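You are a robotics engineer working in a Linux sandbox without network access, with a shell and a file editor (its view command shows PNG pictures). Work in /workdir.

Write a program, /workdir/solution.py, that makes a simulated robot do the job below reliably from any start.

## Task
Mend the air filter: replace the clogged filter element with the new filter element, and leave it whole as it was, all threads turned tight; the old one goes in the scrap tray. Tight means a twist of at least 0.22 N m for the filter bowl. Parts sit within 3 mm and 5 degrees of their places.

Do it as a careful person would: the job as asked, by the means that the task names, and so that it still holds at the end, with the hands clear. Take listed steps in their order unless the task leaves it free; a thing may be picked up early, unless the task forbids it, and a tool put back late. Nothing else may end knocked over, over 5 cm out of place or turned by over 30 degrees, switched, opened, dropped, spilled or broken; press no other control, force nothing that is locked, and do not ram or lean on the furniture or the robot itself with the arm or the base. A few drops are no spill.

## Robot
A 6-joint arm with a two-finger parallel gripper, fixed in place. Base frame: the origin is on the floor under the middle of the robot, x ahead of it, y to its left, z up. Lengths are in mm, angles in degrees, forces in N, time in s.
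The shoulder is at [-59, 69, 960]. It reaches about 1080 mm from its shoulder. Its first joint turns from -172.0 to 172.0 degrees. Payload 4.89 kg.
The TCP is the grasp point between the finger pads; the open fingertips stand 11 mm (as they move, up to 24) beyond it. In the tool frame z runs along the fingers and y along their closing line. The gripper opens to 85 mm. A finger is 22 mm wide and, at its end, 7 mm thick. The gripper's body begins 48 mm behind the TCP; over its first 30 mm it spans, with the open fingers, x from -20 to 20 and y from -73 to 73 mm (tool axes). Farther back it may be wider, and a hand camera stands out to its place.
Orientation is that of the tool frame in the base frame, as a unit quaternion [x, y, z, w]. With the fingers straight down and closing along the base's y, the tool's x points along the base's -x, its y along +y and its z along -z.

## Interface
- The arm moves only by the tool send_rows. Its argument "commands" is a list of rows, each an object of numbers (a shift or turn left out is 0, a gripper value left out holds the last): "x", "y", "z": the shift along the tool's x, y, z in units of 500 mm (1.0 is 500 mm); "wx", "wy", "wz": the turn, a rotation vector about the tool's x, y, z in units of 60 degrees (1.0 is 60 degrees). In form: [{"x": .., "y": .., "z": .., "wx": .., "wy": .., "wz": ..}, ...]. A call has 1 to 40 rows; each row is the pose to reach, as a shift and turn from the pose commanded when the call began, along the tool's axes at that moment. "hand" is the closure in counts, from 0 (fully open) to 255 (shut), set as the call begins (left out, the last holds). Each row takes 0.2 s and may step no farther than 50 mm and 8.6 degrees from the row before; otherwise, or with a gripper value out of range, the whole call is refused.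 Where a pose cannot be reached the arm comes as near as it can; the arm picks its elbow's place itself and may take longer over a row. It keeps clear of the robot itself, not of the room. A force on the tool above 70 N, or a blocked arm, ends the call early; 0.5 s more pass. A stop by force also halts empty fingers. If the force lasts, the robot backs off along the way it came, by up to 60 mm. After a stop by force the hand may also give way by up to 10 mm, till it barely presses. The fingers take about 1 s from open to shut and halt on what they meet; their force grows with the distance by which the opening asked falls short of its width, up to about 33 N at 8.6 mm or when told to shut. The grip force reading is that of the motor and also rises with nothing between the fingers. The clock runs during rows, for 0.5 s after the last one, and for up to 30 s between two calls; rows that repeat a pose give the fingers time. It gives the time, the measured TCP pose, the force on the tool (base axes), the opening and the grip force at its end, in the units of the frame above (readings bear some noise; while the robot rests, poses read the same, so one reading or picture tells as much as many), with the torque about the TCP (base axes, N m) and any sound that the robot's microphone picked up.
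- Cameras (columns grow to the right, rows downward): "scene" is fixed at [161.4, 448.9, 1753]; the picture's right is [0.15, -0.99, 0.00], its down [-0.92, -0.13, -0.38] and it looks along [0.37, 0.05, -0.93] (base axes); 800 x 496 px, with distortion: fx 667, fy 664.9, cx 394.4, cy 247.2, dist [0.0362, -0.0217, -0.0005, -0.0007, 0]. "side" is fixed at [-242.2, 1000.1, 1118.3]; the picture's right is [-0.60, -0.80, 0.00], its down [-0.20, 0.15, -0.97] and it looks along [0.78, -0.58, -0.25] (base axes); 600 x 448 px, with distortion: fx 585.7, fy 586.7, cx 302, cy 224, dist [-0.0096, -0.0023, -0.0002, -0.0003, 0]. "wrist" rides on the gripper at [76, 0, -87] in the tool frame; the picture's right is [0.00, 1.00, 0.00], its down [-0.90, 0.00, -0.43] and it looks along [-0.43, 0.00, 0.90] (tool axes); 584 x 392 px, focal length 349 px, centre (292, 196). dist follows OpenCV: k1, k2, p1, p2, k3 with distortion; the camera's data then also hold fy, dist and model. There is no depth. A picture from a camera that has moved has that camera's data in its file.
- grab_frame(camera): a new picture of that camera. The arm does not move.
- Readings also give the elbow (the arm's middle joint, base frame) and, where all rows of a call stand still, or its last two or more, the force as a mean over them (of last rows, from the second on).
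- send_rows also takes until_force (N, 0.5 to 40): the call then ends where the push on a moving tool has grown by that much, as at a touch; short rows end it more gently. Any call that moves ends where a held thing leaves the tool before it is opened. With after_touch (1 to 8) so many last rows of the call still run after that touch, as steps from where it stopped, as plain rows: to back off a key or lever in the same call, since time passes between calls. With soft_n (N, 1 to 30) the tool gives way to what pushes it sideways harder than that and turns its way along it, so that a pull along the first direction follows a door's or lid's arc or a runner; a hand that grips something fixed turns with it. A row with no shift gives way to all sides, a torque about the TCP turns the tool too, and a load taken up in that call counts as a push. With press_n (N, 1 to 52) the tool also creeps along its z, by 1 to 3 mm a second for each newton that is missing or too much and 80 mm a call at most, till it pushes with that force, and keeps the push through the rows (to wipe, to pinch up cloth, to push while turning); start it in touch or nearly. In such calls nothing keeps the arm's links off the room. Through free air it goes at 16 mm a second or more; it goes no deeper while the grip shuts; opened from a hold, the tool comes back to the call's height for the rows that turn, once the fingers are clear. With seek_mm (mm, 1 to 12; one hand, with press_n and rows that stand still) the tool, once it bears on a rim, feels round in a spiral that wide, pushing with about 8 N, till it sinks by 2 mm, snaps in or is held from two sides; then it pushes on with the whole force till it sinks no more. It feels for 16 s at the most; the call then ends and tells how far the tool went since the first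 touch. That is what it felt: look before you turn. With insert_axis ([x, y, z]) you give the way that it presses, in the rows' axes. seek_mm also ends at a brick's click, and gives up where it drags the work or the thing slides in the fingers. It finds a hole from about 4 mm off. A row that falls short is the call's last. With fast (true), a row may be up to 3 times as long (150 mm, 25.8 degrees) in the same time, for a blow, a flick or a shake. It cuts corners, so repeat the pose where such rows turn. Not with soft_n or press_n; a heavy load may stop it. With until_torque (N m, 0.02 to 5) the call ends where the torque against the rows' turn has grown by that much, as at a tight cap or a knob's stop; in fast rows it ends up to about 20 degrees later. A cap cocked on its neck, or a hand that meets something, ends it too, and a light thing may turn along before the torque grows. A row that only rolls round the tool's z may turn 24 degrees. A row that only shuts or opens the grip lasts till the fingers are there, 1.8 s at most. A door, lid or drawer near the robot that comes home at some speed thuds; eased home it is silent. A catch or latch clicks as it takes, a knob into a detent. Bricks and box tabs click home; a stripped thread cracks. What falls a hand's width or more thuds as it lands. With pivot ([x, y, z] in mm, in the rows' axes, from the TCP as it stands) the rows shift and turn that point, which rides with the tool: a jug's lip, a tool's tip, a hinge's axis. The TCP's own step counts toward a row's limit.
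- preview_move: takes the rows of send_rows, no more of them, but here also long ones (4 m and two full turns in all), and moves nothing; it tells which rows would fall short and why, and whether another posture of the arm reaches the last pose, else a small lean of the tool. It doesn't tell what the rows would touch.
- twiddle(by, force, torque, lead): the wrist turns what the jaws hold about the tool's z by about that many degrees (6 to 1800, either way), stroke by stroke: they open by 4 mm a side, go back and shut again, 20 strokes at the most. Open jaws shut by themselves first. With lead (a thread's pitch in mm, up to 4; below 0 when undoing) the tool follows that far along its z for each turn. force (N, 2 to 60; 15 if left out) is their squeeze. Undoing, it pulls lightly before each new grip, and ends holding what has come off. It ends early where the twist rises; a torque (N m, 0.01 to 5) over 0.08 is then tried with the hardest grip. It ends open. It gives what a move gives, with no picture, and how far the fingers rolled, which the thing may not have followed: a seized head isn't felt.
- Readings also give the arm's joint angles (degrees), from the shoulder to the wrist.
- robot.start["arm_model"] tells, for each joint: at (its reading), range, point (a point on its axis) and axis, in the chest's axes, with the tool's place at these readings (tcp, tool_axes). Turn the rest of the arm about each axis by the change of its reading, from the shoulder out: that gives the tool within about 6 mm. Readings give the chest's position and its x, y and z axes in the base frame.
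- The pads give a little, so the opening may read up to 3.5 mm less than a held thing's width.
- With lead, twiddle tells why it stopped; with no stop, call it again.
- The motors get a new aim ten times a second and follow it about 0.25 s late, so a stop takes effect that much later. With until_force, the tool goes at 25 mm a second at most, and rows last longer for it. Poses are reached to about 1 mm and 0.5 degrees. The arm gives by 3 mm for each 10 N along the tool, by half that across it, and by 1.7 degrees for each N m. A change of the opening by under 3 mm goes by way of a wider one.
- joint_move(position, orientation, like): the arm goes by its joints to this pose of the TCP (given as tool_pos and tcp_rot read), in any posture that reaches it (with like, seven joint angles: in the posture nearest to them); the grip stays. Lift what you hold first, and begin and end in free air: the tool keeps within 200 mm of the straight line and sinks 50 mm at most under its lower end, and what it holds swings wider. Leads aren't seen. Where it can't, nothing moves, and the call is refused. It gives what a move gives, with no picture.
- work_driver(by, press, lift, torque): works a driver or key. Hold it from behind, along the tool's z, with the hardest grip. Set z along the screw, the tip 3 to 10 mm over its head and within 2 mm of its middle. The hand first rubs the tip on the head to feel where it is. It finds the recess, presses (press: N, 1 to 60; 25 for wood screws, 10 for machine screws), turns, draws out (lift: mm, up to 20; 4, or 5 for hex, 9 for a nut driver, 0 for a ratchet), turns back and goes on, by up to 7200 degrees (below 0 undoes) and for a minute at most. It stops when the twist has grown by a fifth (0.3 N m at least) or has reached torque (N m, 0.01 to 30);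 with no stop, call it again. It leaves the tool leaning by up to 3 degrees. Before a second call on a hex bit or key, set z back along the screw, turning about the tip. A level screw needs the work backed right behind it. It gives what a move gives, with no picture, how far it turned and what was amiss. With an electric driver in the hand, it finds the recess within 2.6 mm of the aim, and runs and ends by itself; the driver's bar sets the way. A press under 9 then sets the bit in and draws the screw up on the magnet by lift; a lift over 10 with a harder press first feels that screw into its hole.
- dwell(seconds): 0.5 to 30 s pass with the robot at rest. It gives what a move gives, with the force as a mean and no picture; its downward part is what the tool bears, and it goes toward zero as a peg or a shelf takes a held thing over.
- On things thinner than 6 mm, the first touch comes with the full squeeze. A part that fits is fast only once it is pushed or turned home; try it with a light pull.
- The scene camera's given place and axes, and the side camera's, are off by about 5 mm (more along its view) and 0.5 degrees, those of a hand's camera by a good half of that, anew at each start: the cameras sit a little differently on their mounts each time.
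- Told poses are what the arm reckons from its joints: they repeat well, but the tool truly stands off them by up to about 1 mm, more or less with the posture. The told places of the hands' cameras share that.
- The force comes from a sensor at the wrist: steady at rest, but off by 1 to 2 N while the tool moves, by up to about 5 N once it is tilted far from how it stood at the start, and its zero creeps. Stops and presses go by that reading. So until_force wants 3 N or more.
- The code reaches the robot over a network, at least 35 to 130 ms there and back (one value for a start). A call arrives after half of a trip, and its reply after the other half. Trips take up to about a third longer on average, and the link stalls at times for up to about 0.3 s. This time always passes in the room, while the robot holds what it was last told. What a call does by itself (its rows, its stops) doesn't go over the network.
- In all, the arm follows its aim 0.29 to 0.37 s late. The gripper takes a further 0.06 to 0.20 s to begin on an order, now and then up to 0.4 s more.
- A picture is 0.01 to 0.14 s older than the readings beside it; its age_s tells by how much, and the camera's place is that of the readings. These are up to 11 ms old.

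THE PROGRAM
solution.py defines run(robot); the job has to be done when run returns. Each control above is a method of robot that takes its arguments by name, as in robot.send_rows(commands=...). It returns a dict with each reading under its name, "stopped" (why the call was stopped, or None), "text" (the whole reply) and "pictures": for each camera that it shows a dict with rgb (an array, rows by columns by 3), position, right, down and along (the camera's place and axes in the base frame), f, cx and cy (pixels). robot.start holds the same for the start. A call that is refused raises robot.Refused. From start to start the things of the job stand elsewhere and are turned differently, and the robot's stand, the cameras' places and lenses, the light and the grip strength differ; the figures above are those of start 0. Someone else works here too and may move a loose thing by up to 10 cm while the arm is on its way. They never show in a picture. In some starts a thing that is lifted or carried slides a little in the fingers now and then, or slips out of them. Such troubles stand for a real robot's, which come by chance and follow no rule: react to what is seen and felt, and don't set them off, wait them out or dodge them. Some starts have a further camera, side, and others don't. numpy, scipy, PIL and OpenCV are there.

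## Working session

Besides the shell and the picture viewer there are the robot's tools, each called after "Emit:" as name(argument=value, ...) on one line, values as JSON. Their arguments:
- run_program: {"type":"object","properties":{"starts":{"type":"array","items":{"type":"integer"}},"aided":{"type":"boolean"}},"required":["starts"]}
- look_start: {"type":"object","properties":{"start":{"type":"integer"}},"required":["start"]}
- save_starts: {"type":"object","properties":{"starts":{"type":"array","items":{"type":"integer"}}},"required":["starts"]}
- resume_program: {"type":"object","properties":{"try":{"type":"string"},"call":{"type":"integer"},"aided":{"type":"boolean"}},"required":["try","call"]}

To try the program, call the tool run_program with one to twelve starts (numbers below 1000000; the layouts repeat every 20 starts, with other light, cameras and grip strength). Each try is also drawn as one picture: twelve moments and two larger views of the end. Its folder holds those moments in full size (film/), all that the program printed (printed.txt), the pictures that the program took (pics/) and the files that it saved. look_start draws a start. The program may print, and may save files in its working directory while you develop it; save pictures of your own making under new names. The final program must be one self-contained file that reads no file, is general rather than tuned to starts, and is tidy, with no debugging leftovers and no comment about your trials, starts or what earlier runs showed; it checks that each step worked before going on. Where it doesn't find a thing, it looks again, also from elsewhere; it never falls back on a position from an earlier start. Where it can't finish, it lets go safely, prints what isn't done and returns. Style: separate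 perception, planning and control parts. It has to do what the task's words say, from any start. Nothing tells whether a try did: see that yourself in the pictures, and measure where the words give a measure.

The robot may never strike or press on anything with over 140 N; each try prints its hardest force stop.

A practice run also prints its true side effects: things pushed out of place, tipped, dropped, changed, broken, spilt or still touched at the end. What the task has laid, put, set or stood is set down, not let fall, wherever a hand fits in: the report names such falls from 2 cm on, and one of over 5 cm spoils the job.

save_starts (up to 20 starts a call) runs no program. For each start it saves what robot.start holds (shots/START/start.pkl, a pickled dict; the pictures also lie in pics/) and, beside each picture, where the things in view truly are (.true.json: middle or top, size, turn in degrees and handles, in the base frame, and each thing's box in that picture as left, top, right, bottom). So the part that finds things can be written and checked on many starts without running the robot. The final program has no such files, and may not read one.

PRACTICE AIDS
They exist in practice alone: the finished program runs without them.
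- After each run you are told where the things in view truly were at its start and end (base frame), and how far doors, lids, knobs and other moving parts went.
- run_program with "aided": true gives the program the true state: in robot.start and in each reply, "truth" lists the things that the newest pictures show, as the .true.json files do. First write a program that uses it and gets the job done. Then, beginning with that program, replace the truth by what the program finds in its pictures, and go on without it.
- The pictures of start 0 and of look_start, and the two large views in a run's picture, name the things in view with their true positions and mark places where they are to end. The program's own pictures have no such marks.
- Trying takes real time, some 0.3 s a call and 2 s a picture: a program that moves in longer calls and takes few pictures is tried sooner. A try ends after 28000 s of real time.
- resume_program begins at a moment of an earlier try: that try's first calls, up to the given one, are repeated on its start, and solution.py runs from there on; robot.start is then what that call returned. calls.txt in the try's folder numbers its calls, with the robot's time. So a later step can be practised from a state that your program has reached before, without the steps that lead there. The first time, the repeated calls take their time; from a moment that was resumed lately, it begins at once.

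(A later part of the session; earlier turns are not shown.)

View /workdir/pics/scenes0.png

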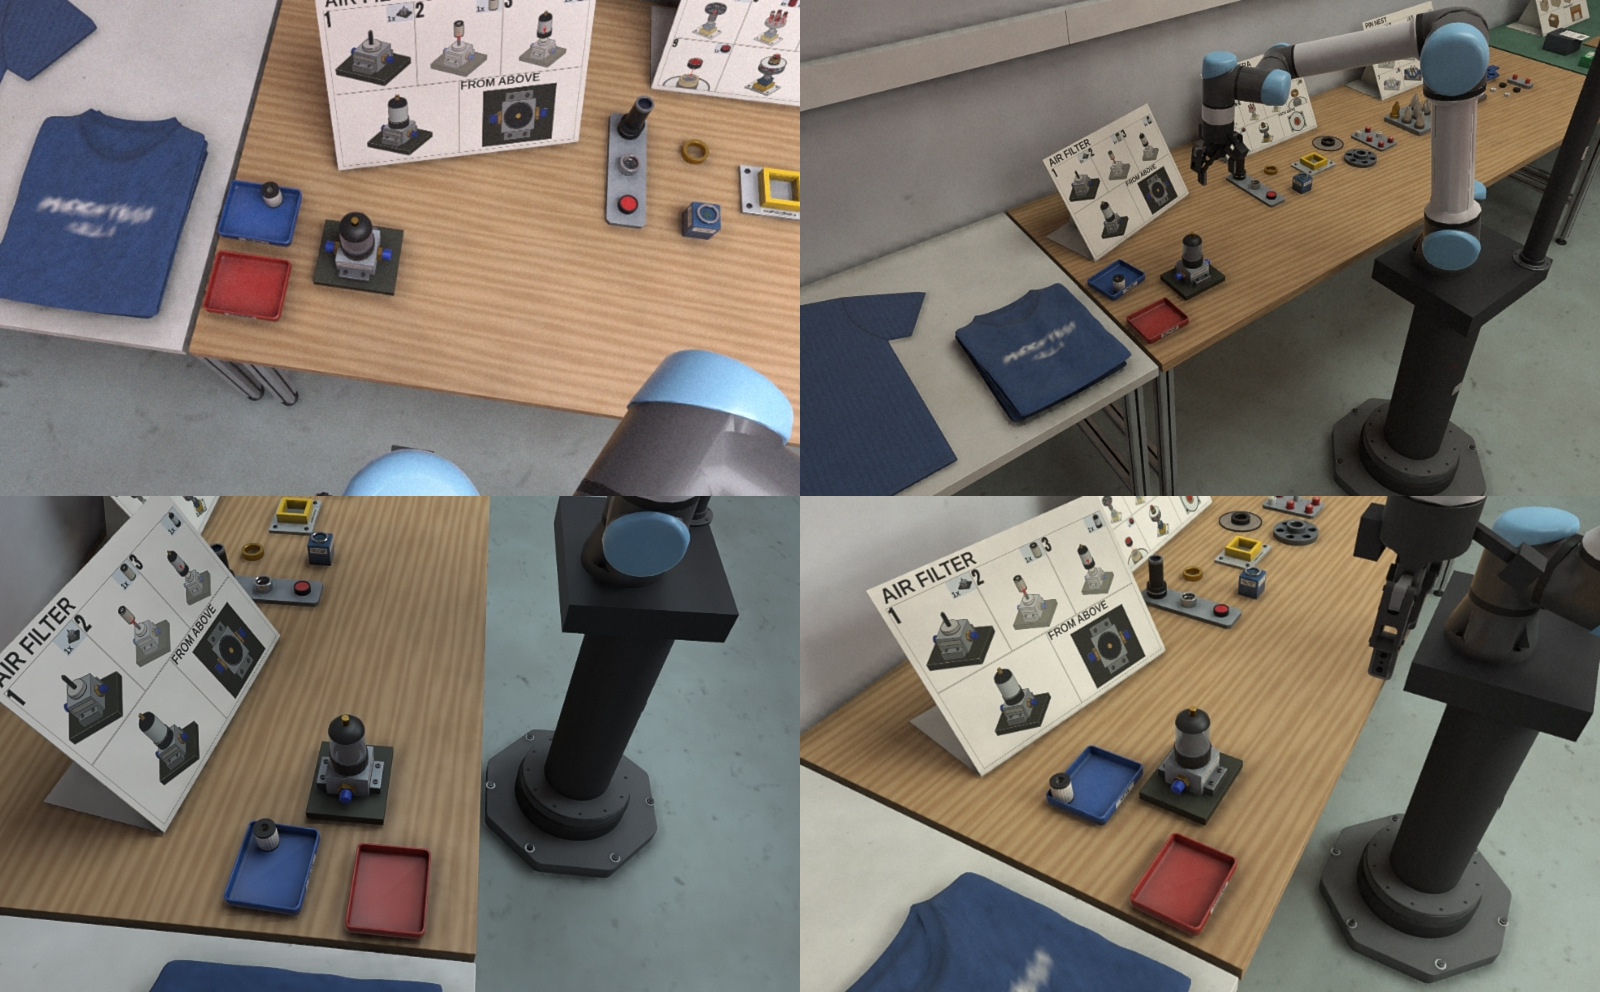

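View /workdir/pics/scenes1.png

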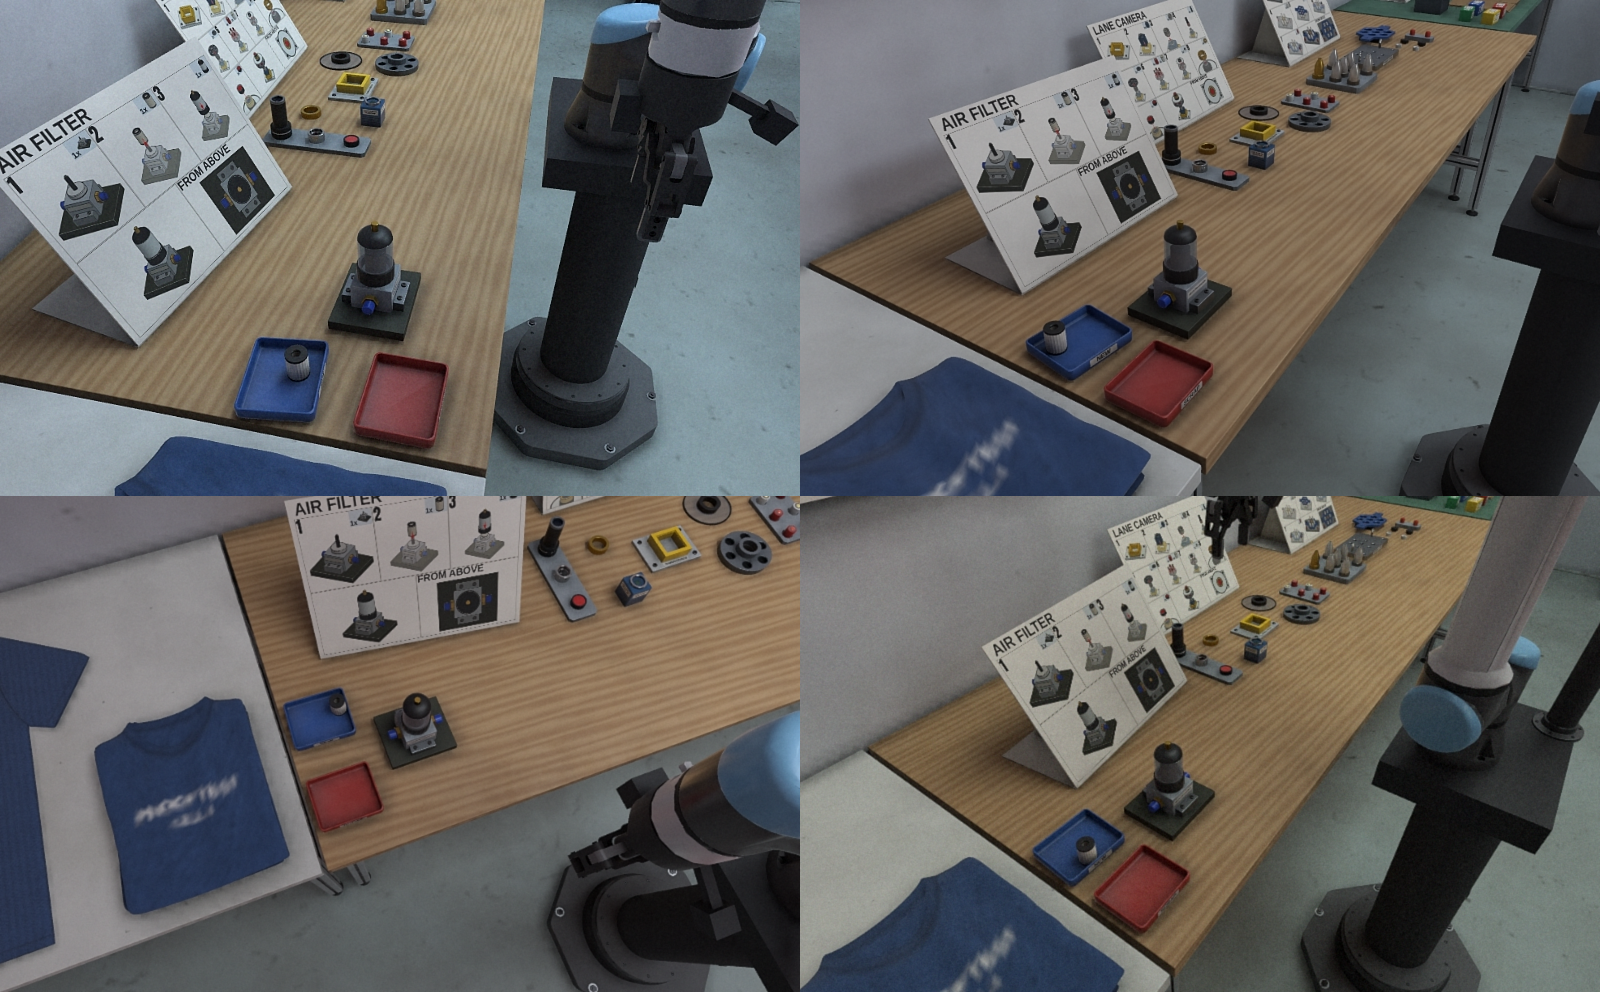

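View /workdir/pics/scenes2.png

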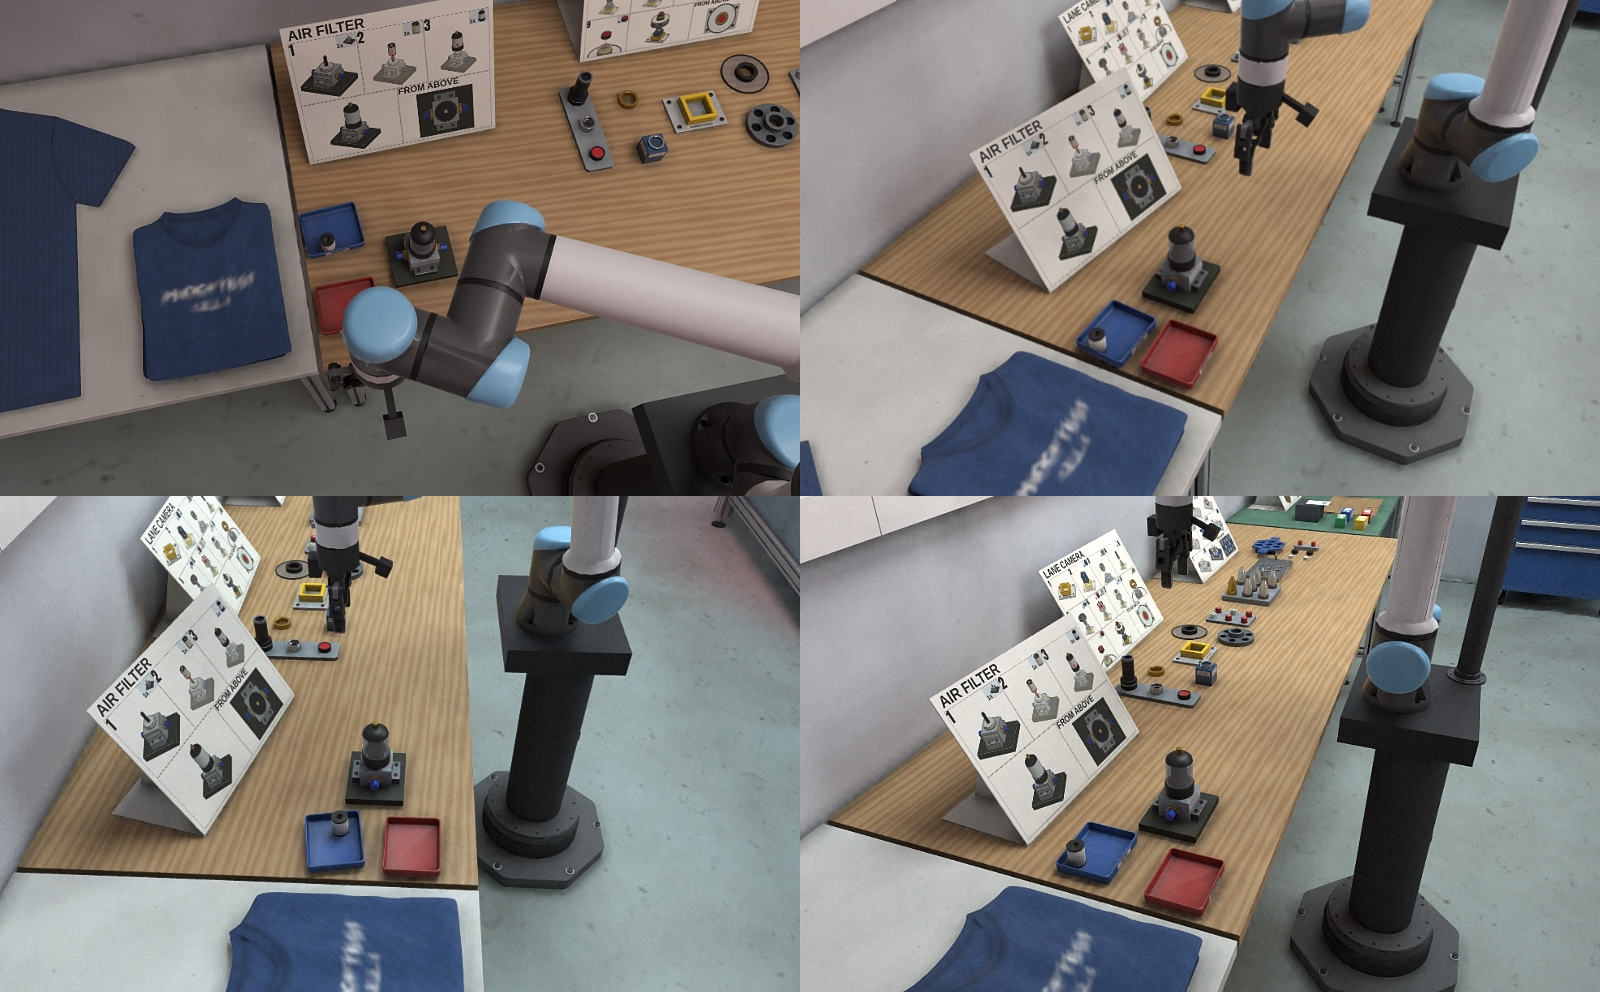

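View /workdir/pics/scenes3.png

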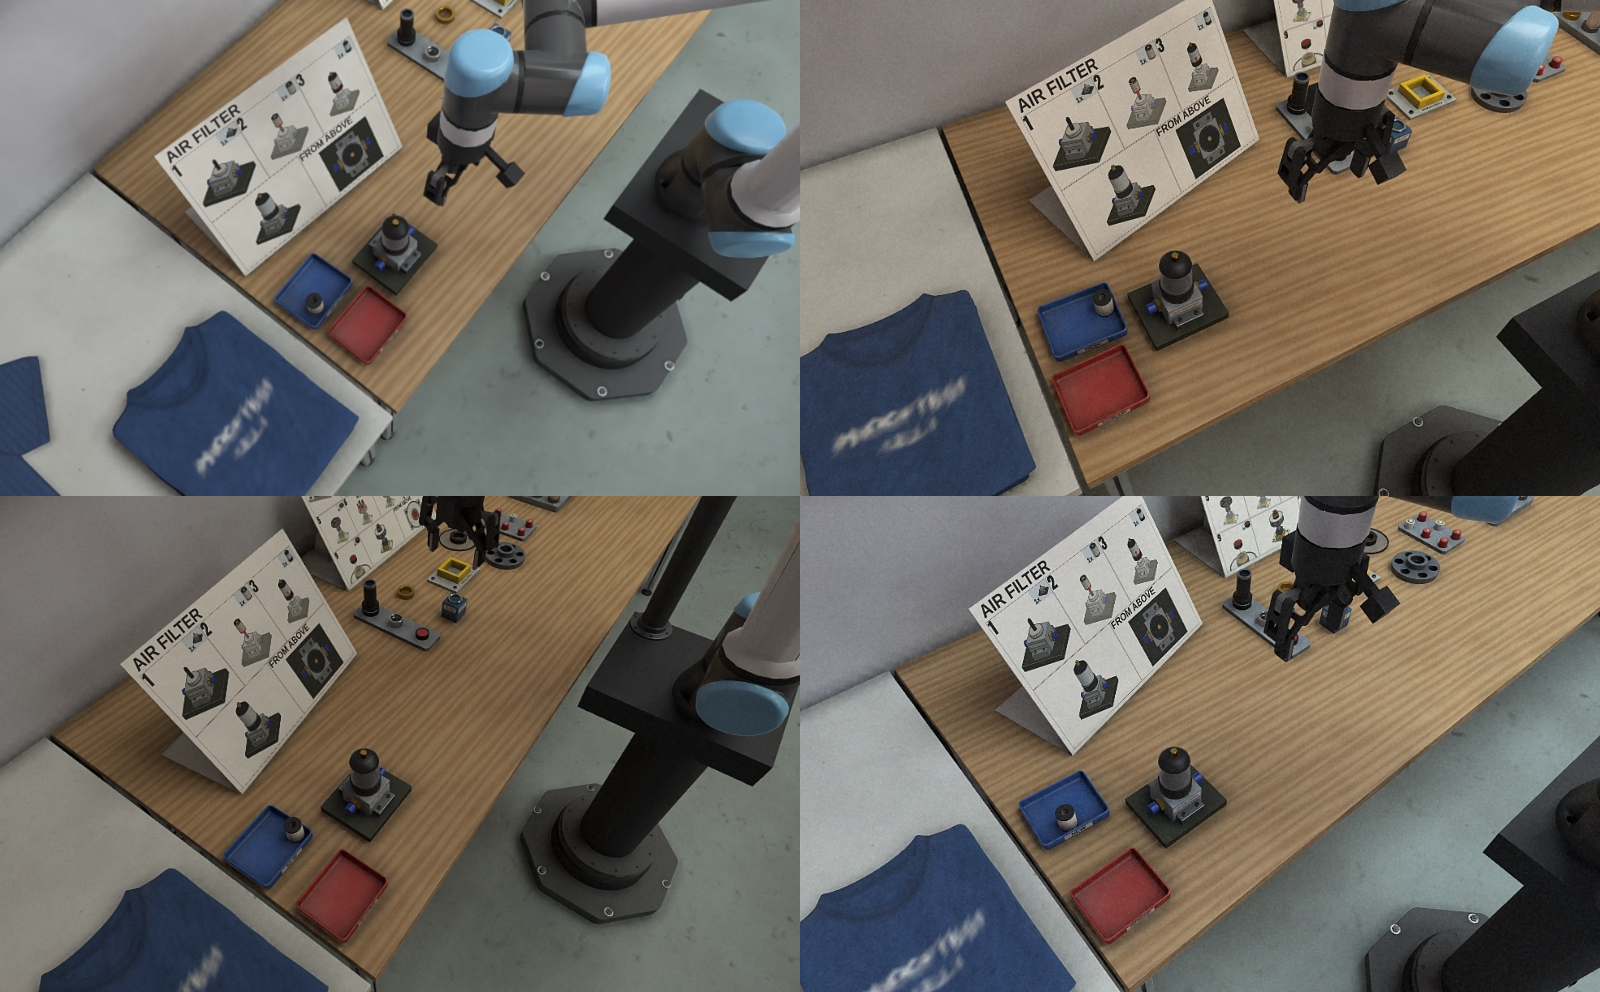

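View /workdir/pics/scenes4.png

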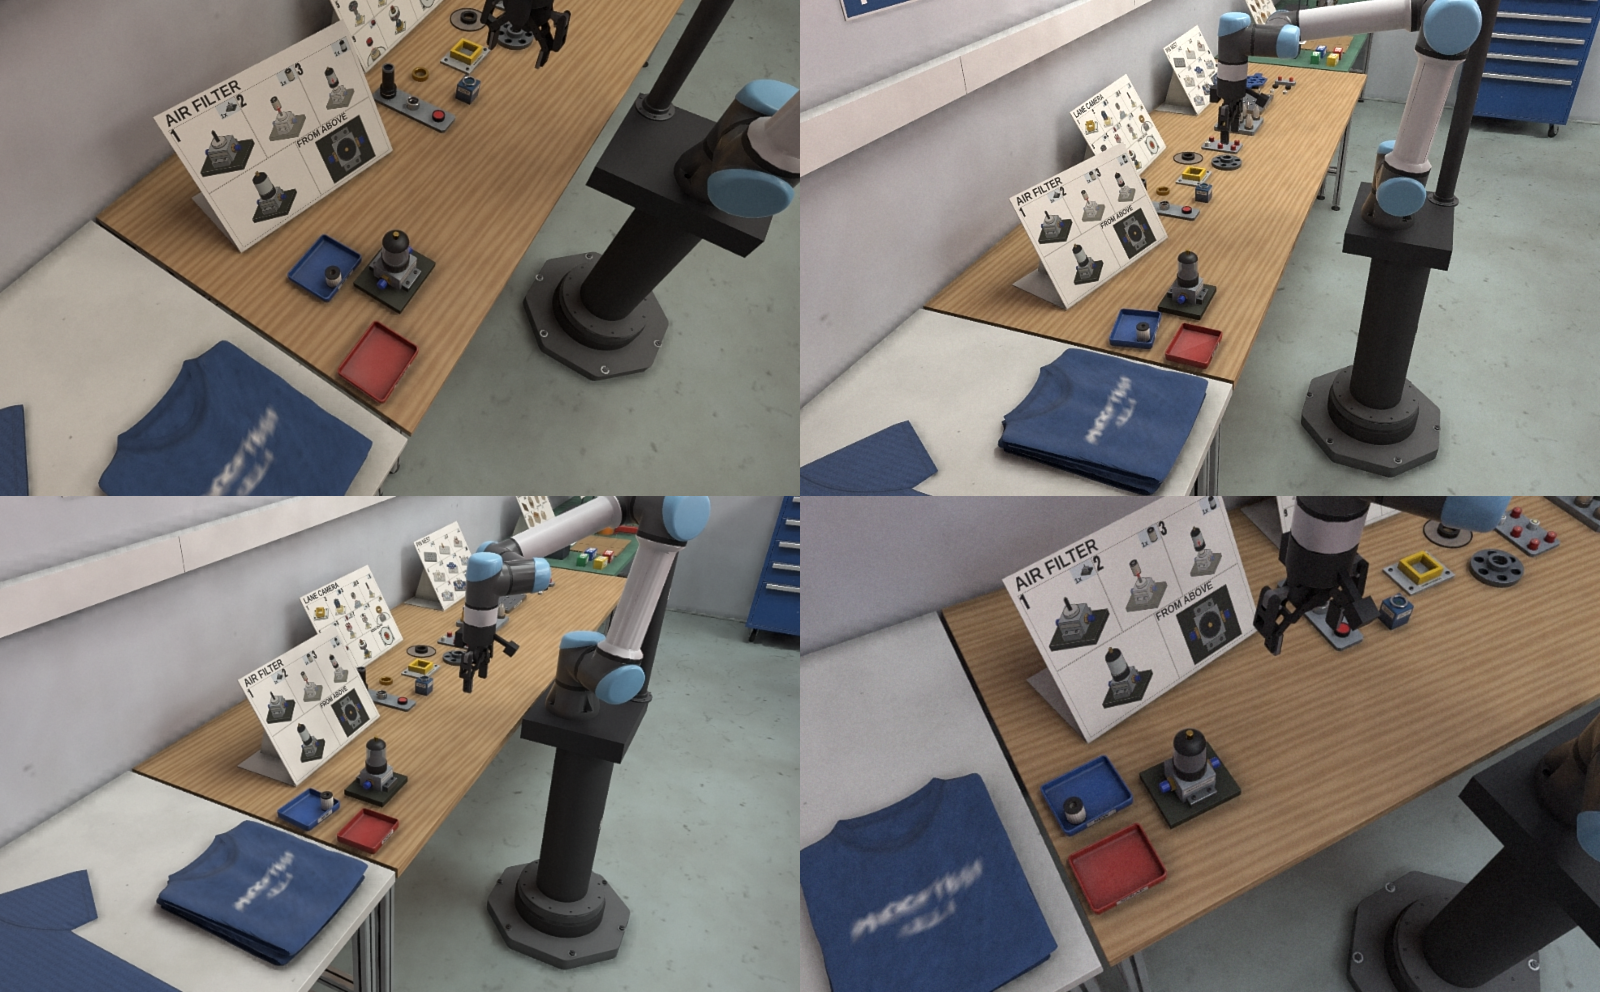

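```bash
cd /workdir; mkdir -p dev; cat > dev/base.py <<'E'
import numpy as np, cv2, pickle
from scipy.spatial.transform import Rotation as Rot

def down(yaw, tilt=0.0):
    """yaw: heading the wrist camera looks towards (deg)."""
    R = Rot.from_euler('z', yaw, degrees=True) * Rot.from_quat([0, 1, 0, 0])
    return R * Rot.from_euler('y', tilt, degrees=True)

class Arm:
    def __init__(s, robot):
        s.r = robot
        s.last = robot.start
        s.p = np.array(robot.start['tool_pos'], float)
        s.R = Rot.from_quat(robot.start['tcp_rot'])
    def sync(s):
        s.p = np.array(s.last['tool_pos'], float)
        s.R = Rot.from_quat(s.last['tcp_rot'])
    def row(s, p, R):
        d = s.R.inv().apply(p - s.p) / 500
        w = np.degrees((s.R.inv() * R).as_rotvec()) / 60
        return dict(x=d[0], y=d[1], z=d[2], wx=w[0], wy=w[1], wz=w[2])
    def move(s, p=None, R=None, step=35, astep=8, hand=None, hold=1, **kw):
        p = s.p.copy() if p is None else np.array(p, float)
        R = s.R if R is None else R
        rv = (s.R.inv() * R).as_rotvec()
        n = max(1, int(np.ceil(max(np.linalg.norm(p - s.p) / step, np.degrees(np.linalg.norm(rv)) / astep))))
        poses = [(s.p + (p - s.p) * k / n, s.R * Rot.from_rotvec(rv * k / n)) for k in range(1, n + 1)] + [(p, R)] * hold
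        while poses:
            part, poses = poses[:40], poses[40:]
            rows = [{k: float(v) for k, v in s.row(*q).items()} for q in part]
            if hand is not None: rows[0]['hand'] = hand
            s.last = s.r.send_rows(commands=rows, **kw)
            if s.last['stopped']:
                s.sync(); break
            s.p, s.R = part[-1]
        return s.last
    def say(s, tag):
        print('---', tag, 'cmd', np.round(s.p,1)); print(s.last['text'])
E
cat > dev/p1.py <<'E'
def run(robot):
    a = Arm(robot)
    T = {t['name']: t for t in robot.start['truth']}
    print(T)
    b = np.array(T['filter bowl']['centre']); n = np.array(T['new filter element']['centre'])
    a.move([b[0]-20, b[1]-80, 1080], down(0)); a.say('high'); print(a.last.keys(), a.last['pictures'].keys())
    r = robot.grab_frame(camera='wrist'); print(r.keys(), r['text'])
    a.move([b[0]+150, b[1]-120, 1000], down(0,-25)); a.say('leaflet')
    robot.grab_frame(camera='wrist')
    a.move([b[0], b[1], 1000], down(0)); a.say('above')
    robot.grab_frame(camera='wrist')
    a.move([b[0], b[1], 925], down(0)); a.say('above')
    robot.grab_frame(camera='wrist')
    a.move([b[0]-90, b[1], 925], down(0,-30))
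    a.move([b[0]-90, b[1], 860], down(0,-30)); a.say('side')
    robot.grab_frame(camera='wrist')
    a.move([b[0]-90, b[1], 950], down(0))
    a.move([n[0], n[1], 950], down(0)); a.say('new')
    robot.grab_frame(camera='wrist')
    a.move([n[0], n[1], 820], down(0)); a.say('new')
    robot.grab_frame(camera='wrist')
    a.move([n[0], n[1], 1000], down(0))
E
cat dev/base.py dev/p1.py > solution.py
```

```text
(no output)
```

Emit:
run_program(starts=[0], aided=true)

```text
start 0: the program ran to its end; ended at 20 s after 17 calls; force stops 0; side effects: none; picture: runs/002_start0/film.png
truly, at the start (base frame, mm): new filter element middle [622.0, 714.0, 764.0], turned -21.0 degrees; filter bowl middle [540.0, 555.0, 847.0], turned -90.0 degrees; clogged filter element middle [540.0, 555.0, 830.0], turned -90.0 degrees; scrap tray top [465.0, 720.0, 744.0], turned -90.0 degrees
truly, at the end (base frame, mm): new filter element middle [622.0, 714.0, 764.0], turned -21.0 degrees; filter bowl middle [540.0, 555.0, 847.0], turned -90.0 degrees; clogged filter element middle [540.0, 555.0, 830.0], turned -90.0 degrees; scrap tray top [465.0, 720.0, 744.0], turned -90.0 degrees; spares tray middle [592.0, 728.0, 750.0], turned -91.0 degrees; filter stand middle [540.0, 555.0, 792.0], turned -90.0 degrees; scrap tray middle [465.0, 720.0, 750.0], turned -90.0 degrees; folded blue t-shirt middle [564.0, 981.0, 769.0], turned -89.0 degrees; folded blue t-shirt middle [581.0, 986.0, 749.0], turned -91.0 degrees; leaflet middle [845.0, 443.0, 873.0], turned -74.0 degrees
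tool's z of: [150.0, -200.0]
chest position: [0.0, 0.0, 960.1]
chest axes: [[1.0, -0.0001, 0.0], [0.0001, 1.0, 0.0], [0.0, 0.0, 1.0]]
--- above cmd [ 540.  555. 1000.]
clock: 7.5
tool_pos: [539.6, 554.3, 999.6]
tcp_rot: [-0.001, 1.0, -0.002, -0.001]
force: [0.7, -0.3, 0.4]
torque: [0.05, 0.11, 0.0]
gripper_width: 85.1
finger_force: 0.1
joint angles: [38.6, 33.7, 0.0, 66.8, 100.3, 90.1, 38.6]
elbow: [240.1, 153.1, 1313.1]
joints allow a turn about the tool's z of: [130.0, -210.0]
chest position: [0.0, 0.0, 960.1]
chest axes: [[1.0, 0.0001, 0.0], [-0.0001, 1.0, 0.0], [0.0, 0.0, 1.0]]
--- above cmd [540. 555. 925.]
clock: 9.2
tool_pos: [539.5, 554.3, 925.3]
tcp_rot: [-0.001, 1.0, -0.002, -0.001]
force: [0.3, 0.4, 1.3]
torque: [-0.07, 0.04, 0.01]
gripper_width: 85.1
finger_force: 0.1
joint angles: [38.6, 36.5, 0.0, 73.4, 109.8, 90.1, 38.6]
elbow: [252.9, 162.9, 1301.0]
joints allow a turn about the tool's z of: [130.0, -210.0]
chest position: [0.0, 0.0, 960.1]
chest axes: [[1.0, 0.0, 0.0], [0.0, 1.0, 0.0], [0.0, 0.0, 1.0]]
--- side cmd [450. 555. 860.]
clock: 12.4
tool_pos: [449.9, 554.5, 859.4]
tcp_rot: [-0.001, 0.966, -0.001, 0.257]
force: [2.1, -1.6, 1.0]
torque: [0.18, 0.32, 0.15]
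gripper_width: 85.1
finger_force: 0.0
joint angles: [51.6, 33.2, 0.0, 102.2, 154.9, 113.0, 47.4]
elbow: [198.9, 187.0, 1315.1]
joints allow a turn about the tool's z of: [120.0, -220.0]
chest position: [0.0, 0.0, 960.1]
chest axes: [[1.0, 0.0, 0.0], [0.0, 1.0, 0.0], [0.0, 0.0, 1.0]]
--- new cmd [622. 714. 950.]
clock: 16.4
tool_pos: [612.9, 704.7, 948.9]
tcp_rot: [0.0, 1.0, 0.003, 0.003]
force: [0.5, -0.2, 0.5]
torque: [0.02, 0.05, 0.01]
gripper_width: 85.1
finger_force: 0.1
joint angles: [43.3, 71.4, 0.0, 4.6, 76.6, 90.0, 43.3]
elbow: [348.1, 281.0, 1095.0]
out of reach, approached as far as the arm can: row 7 (row 7: joint 3 at its end (1 is at the shoulder); short by 13.0 mm and 0.0 degrees)
joints allow a turn about the tool's z of: [130.0, -210.0]
chest position: [0.0, 0.0, 960.1]
chest axes: [[1.0, 0.0, 0.0], [0.0, 1.0, 0.0], [0.0, 0.0, 1.0]]
--- new cmd [622. 714. 820.]
clock: 18.2
tool_pos: [613.0, 705.1, 818.8]
tcp_rot: [0.0, 1.0, 0.003, 0.003]
force: [0.3, 0.8, 0.7]
torque: [-0.12, 0.04, 0.02]
gripper_width: 85.1
finger_force: 0.0
joint angles: [43.3, 68.6, 0.0, 29.4, 98.5, 90.0, 43.3]
elbow: [342.9, 277.0, 1114.9]
joints allow a turn about the tool's z of: [130.0, -210.0]
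chest position: [0.0, 0.0, 960.1]
chest axes: [[1.0, 0.0, 0.0], [0.0, 1.0, 0.0], [0.0, 0.0, 1.0]]
```

```bash
cd /workdir; ls runs/002_start0 runs/002_start0/pics; head -40 runs/002_start0/printed.txt | cut -c1-600; cat runs/002_start0/calls.txt | cut -c1-200
```

```text
runs/002_start0:
calls.txt
film
film.png
pics
printed.txt
solution.py

runs/002_start0/pics:
000_scene.json
000_scene.png
000_side.json
000_side.png
000_wrist.json
000_wrist.png
002_wrist.json
002_wrist.png
005_wrist.json
005_wrist.png
007_wrist.json
007_wrist.png
009_wrist.json
009_wrist.png
013_wrist.json
013_wrist.png
017_wrist.json
017_wrist.png
019_wrist.json
019_wrist.png
{'new filter element': {'name': 'new filter element', 'centre': [622.0, 714.0, 764.0], 'size': [30.0, 30.0, 40.0], 'yaw': -21.0, 'tilt': 0, 'foot_top_z': [744.0, 784.0]}, 'filter bowl': {'name': 'filter bowl', 'centre': [540.0, 555.0, 847.0], 'size': [54.0, 54.0, 94.0], 'yaw': -90.0, 'tilt': 0, 'foot_top_z': [800.0, 894.0]}, 'clogged filter element': {'name': 'clogged filter element', 'centre': [540.0, 555.0, 830.0], 'size': [30.0, 30.0, 40.0], 'yaw': -90.0, 'tilt': 0, 'foot_top_z': [810.0, 850.0]}, 'scrap tray': {'name': 'scrap tray', 'top': [465.0, 720.0, 744.0], 'size': [114.0, 94.0], 'yaw'
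--- high cmd [ 520.  475. 1080.]
clock: 3.1
tool_pos: [520.0, 474.2, 1079.6]
tcp_rot: [-0.001, 1.0, -0.001, -0.001]
force: [0.2, 0.4, 0.5]
torque: [-0.08, 0.05, 0.01]
gripper_width: 85.1
finger_force: 0.1
joint angles: [34.2, 21.7, 0.0, 73.1, 94.6, 90.0, 34.1]
elbow: [186.0, 94.1, 1354.9]
joints allow a turn about the tool's z of: [140.0, -210.0]
chest position: [0.0, 0.0, 960.1]
chest axes: [[1.0, -0.0001, 0.0], [0.0001, 1.0, 0.0], [0.0, 0.0, 1.0]]
dict_keys(['stopped', 'text', 'clock', 'tool_pos', 'tcp_rot', 'force', 'torque', 'gripper_width', 'finger_force', 'joint angles', 'elbow', "joints allow a turn about the tool's z of", 'chest position', 'chest axes', 'truth', 'pictures']) dict_keys([])
dict_keys(['stopped', 'text', 'taken', 'truth', 'pictures']) taken
--- leaflet cmd [ 690.  435. 1000.]
clock: 5.3
tool_pos: [689.9, 434.0, 999.5]
tcp_rot: [-0.001, 0.976, 0.002, 0.216]
force: [2.0, -0.7, 0.2]
torque: [0.08, 0.27, 0.07]
gripper_width: 85.1
finger_force: 0.0
joint angles: [28.1, 30.2, 0.0, 81.8, 134.3, 101.3, 25.7]
elbow: [245.2, 107.0, 1326.9]
joints allow a turn about the tool's z of: [150.0, -200.0]
chest position: [0.0, 0.0, 960.1]
chest axes: [[1.0, -0.0001, 0.0], [0.0001, 1.0, 0.0], [0.0, 0.0, 1.0]]
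--- above cmd [ 540.  555. 1000.]
clock: 7.5
tool_pos: [539.6, 554.3, 999.6]
tcp_rot: [-0.001, 1.0, -0.002, -0.001]
force: [0.7, -0.3, 0.4]
torque: [0.05, 0.11, 0.0]
gripper_width: 85.1
finger_force: 0.1
joint angles: [38.6, 33.7, 0.0, 66.8, 100.3, 90.1, 38.6]
elbow: [240.1, 153.1, 1313.1]
joints allow a turn about the tool's z of: [130.0, -210.0]
1 3.1 s send_rows
2 3.2 s grab_frame
3 5.3 s send_rows
4 5.4 s grab_frame
5 7.5 s send_rows
6 7.7 s grab_frame
7 9.2 s send_rows
8 9.4 s grab_frame
9 11.1 s send_rows
10 12.4 s send_rows
11 12.5 s grab_frame
12 14.2 s send_rows
13 16.4 s send_rows
14 16.5 s grab_frame
15 18.2 s send_rows
16 18.4 s grab_frame
17 20.1 s send_rows
```

```bash
cd /workdir; cat > dev/mont.py <<'E'
import sys, cv2, numpy as np
out, cols, scale = sys.argv[1], int(sys.argv[2]), float(sys.argv[3])
ims=[]
for f in sys.argv[4:]:
    im=cv2.imread(f); im=cv2.resize(im,None,fx=scale,fy=scale,interpolation=cv2.INTER_CUBIC if scale>1 else cv2.INTER_AREA)
    cv2.putText(im,f[-32:],(4,14),0,0.45,(0,255,255),1); ims.append(im)
h=max(i.shape[0] for i in ims); w=max(i.shape[1] for i in ims)
ims=[cv2.copyMakeBorder(i,0,h-i.shape[0],0,w-i.shape[1],0) for i in ims]
while len(ims)%cols: ims.append(np.zeros_like(ims[0]))
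cv2.imwrite(out,np.vstack([np.hstack(ims[i:i+cols]) for i in range(0,len(ims),cols)]))
E
P=runs/002_start0/pics; python dev/mont.py pics/m.png 2 1.4 $P/002_wrist.png $P/005_wrist.png $P/007_wrist.png $P/009_wrist.png $P/013_wrist.png $P/019_wrist.png
```

```text
(no output)
```

View /workdir/pics/m.png

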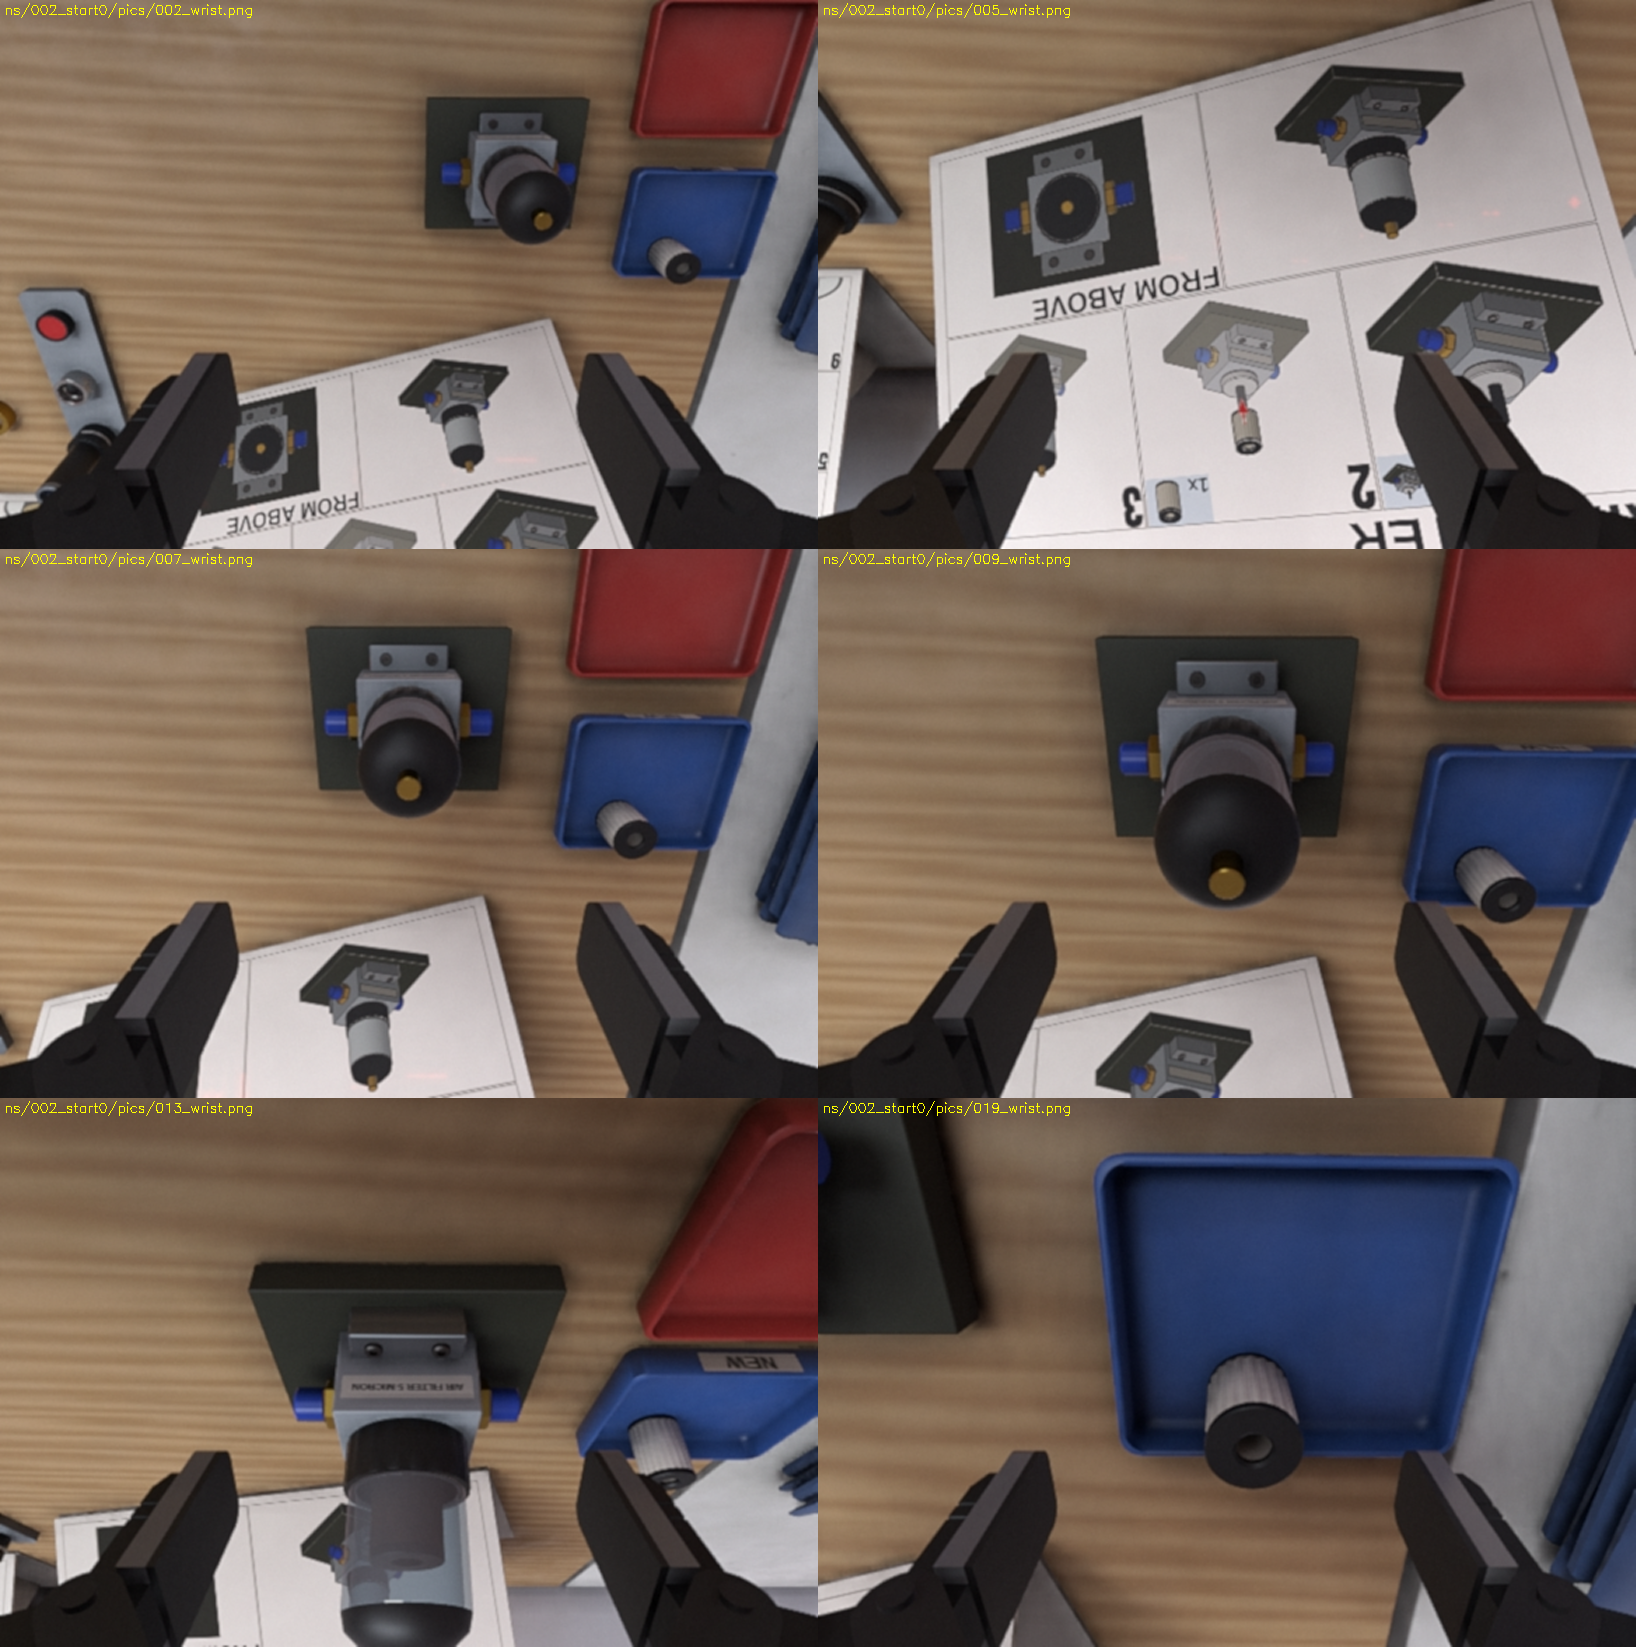

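```bash
cd /workdir; cat >> dev/base.py <<'E'
    def brief(s, tag):
        l = s.last
        R = Rot.from_quat(l['tcp_rot'])
        x = R.apply([-1,0,0])
        extra = [t for t in l['text'].split('\n') if t.split(':')[0] not in ('clock','tool_pos','tcp_rot','force','torque','gripper_width','finger_force','joint angles','elbow','chest position','chest axes',"joints allow a turn about the tool's z of")]
        print(f"{tag}: t={l['clock']} p={l['tool_pos']} yaw={np.degrees(np.arctan2(x[1],x[0])):.1f} F={l['force']} T={l['torque']} w={l['gripper_width']} ff={l['finger_force']} stop={l['stopped']}", extra)
    def truth(s, names=('filter bowl',)):
        r = s.r.grab_frame(camera='wrist')
        for t in r.get('truth', []):
            if t['name'] in names: print('    truth', t['name'], t.get('centre'), t['yaw'], t.get('tilt'))
        return r
E
cat > dev/p2.py <<'E'
def run(robot):
    a = Arm(robot)
    T = {t['name']: t for t in robot.start['truth']}
    b = np.array(T['filter bowl']['centre']); n = np.array(T['new filter element']['centre'])
    a.move([b[0], b[1], 1000], down(0)); a.brief('above')
    a.move([b[0]+.4, b[1]+.7, 856], down(0)); a.brief('down')
    a.truth()
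    a.move(hand=255, hold=6); a.brief('shut')
    a.truth()
    for k in range(1,5):
        a.move(R=down(30*k), astep=8); a.brief('turn')
        a.truth()
    a.move(hand=0, hold=3); a.brief('open')
    a.move(R=down(0), astep=8); a.brief('back')
    for k in range(6):
        a.last = robot.twiddle(by=-180, force=30, lead=-2); a.sync(); a.brief('tw')
        a.truth()
E
cat dev/base.py dev/p2.py > solution.py
```

```text
(no output)
```

Emit:
run_program(starts=[1], aided=true)

```text
start 1: the program crashed; ended at 3 s after 4 calls; force stops 0; side effects: none; picture: runs/003_start1/film.png
truly, at the start (base frame, mm): new filter element middle [524.0, 676.0, 764.0], turned 151.0 degrees; filter bowl middle [440.0, 505.0, 847.0], turned -90.0 degrees; clogged filter element middle [440.0, 505.0, 830.0], turned -90.0 degrees; scrap tray top [365.0, 670.0, 744.0], turned -90.0 degrees; filter stand middle [440.0, 505.0, 792.0], turned -90.0 degrees; spares tray middle [556.0, 664.0, 750.0], turned -79.0 degrees; scrap tray middle [365.0, 670.0, 750.0], turned -90.0 degrees; leaflet middle [813.0, 486.0, 873.0], turned -74.0 degrees; red filter middle [596.0, 80.0, 753.0], turned -90.0 degrees
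truly, at the end (base frame, mm): new filter element middle [524.0, 676.0, 764.0], turned 151.0 degrees; filter bowl middle [440.0, 505.0, 847.0], turned -90.0 degrees; clogged filter element middle [440.0, 505.0, 830.0], turned -90.0 degrees; scrap tray top [365.0, 670.0, 744.0], turned -90.0 degrees; filter stand middle [440.0, 505.0, 792.0], turned -90.0 degrees; scrap tray middle [365.0, 670.0, 750.0], turned -90.0 degrees; spares tray middle [556.0, 664.0, 750.0], turned -79.0 degrees; leaflet middle [813.0, 486.0, 873.0], turned -74.0 degrees; folded blue t-shirt middle [464.0, 931.0, 769.0], turned -89.0 degrees; folded blue t-shirt middle [481.0, 936.0, 749.0], turned -91.0 degrees
above: t=1.5 p=[439.4, 505.4, 999.9] yaw=0.0 F=[0.2, 0.3, -0.3] T=[-0.04, 0.03, 0.01] w=85.2 ff=0.1 stop=None []
down: t=3.3 p=[440.6, 505.6, 855.8] yaw=0.0 F=[0.0, 0.6, 0.4] T=[-0.08, 0.0, 0.0] w=85.2 ff=0.0 stop=None []
    truth filter bowl [440.0, 505.0, 847.0] -90.0 0
Traceback (most recent call last):
  File "solution.py", line 57, in run
    a.move(hand=255, hold=6); a.brief('shut')
    ~~~~~~^^^^^^^^^^^^^^^^^^
  File "solution.py", line 32, in move
    s.last = s.r.send_rows(commands=rows, **kw)
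             ~~~~~~~~~~~~~^^^^^^^^^^^^^^^^^^^^^
Refused: a row must be an object with the names that the interface gives
```

```bash
cd /workdir; sed -i "s/if hand is not None: rows\[0\]\['hand'\] = hand/if hand is not None: kw['hand'] = hand/" dev/base.py; cat dev/base.py dev/p2.py > solution.py
```

```text
(no output)
```

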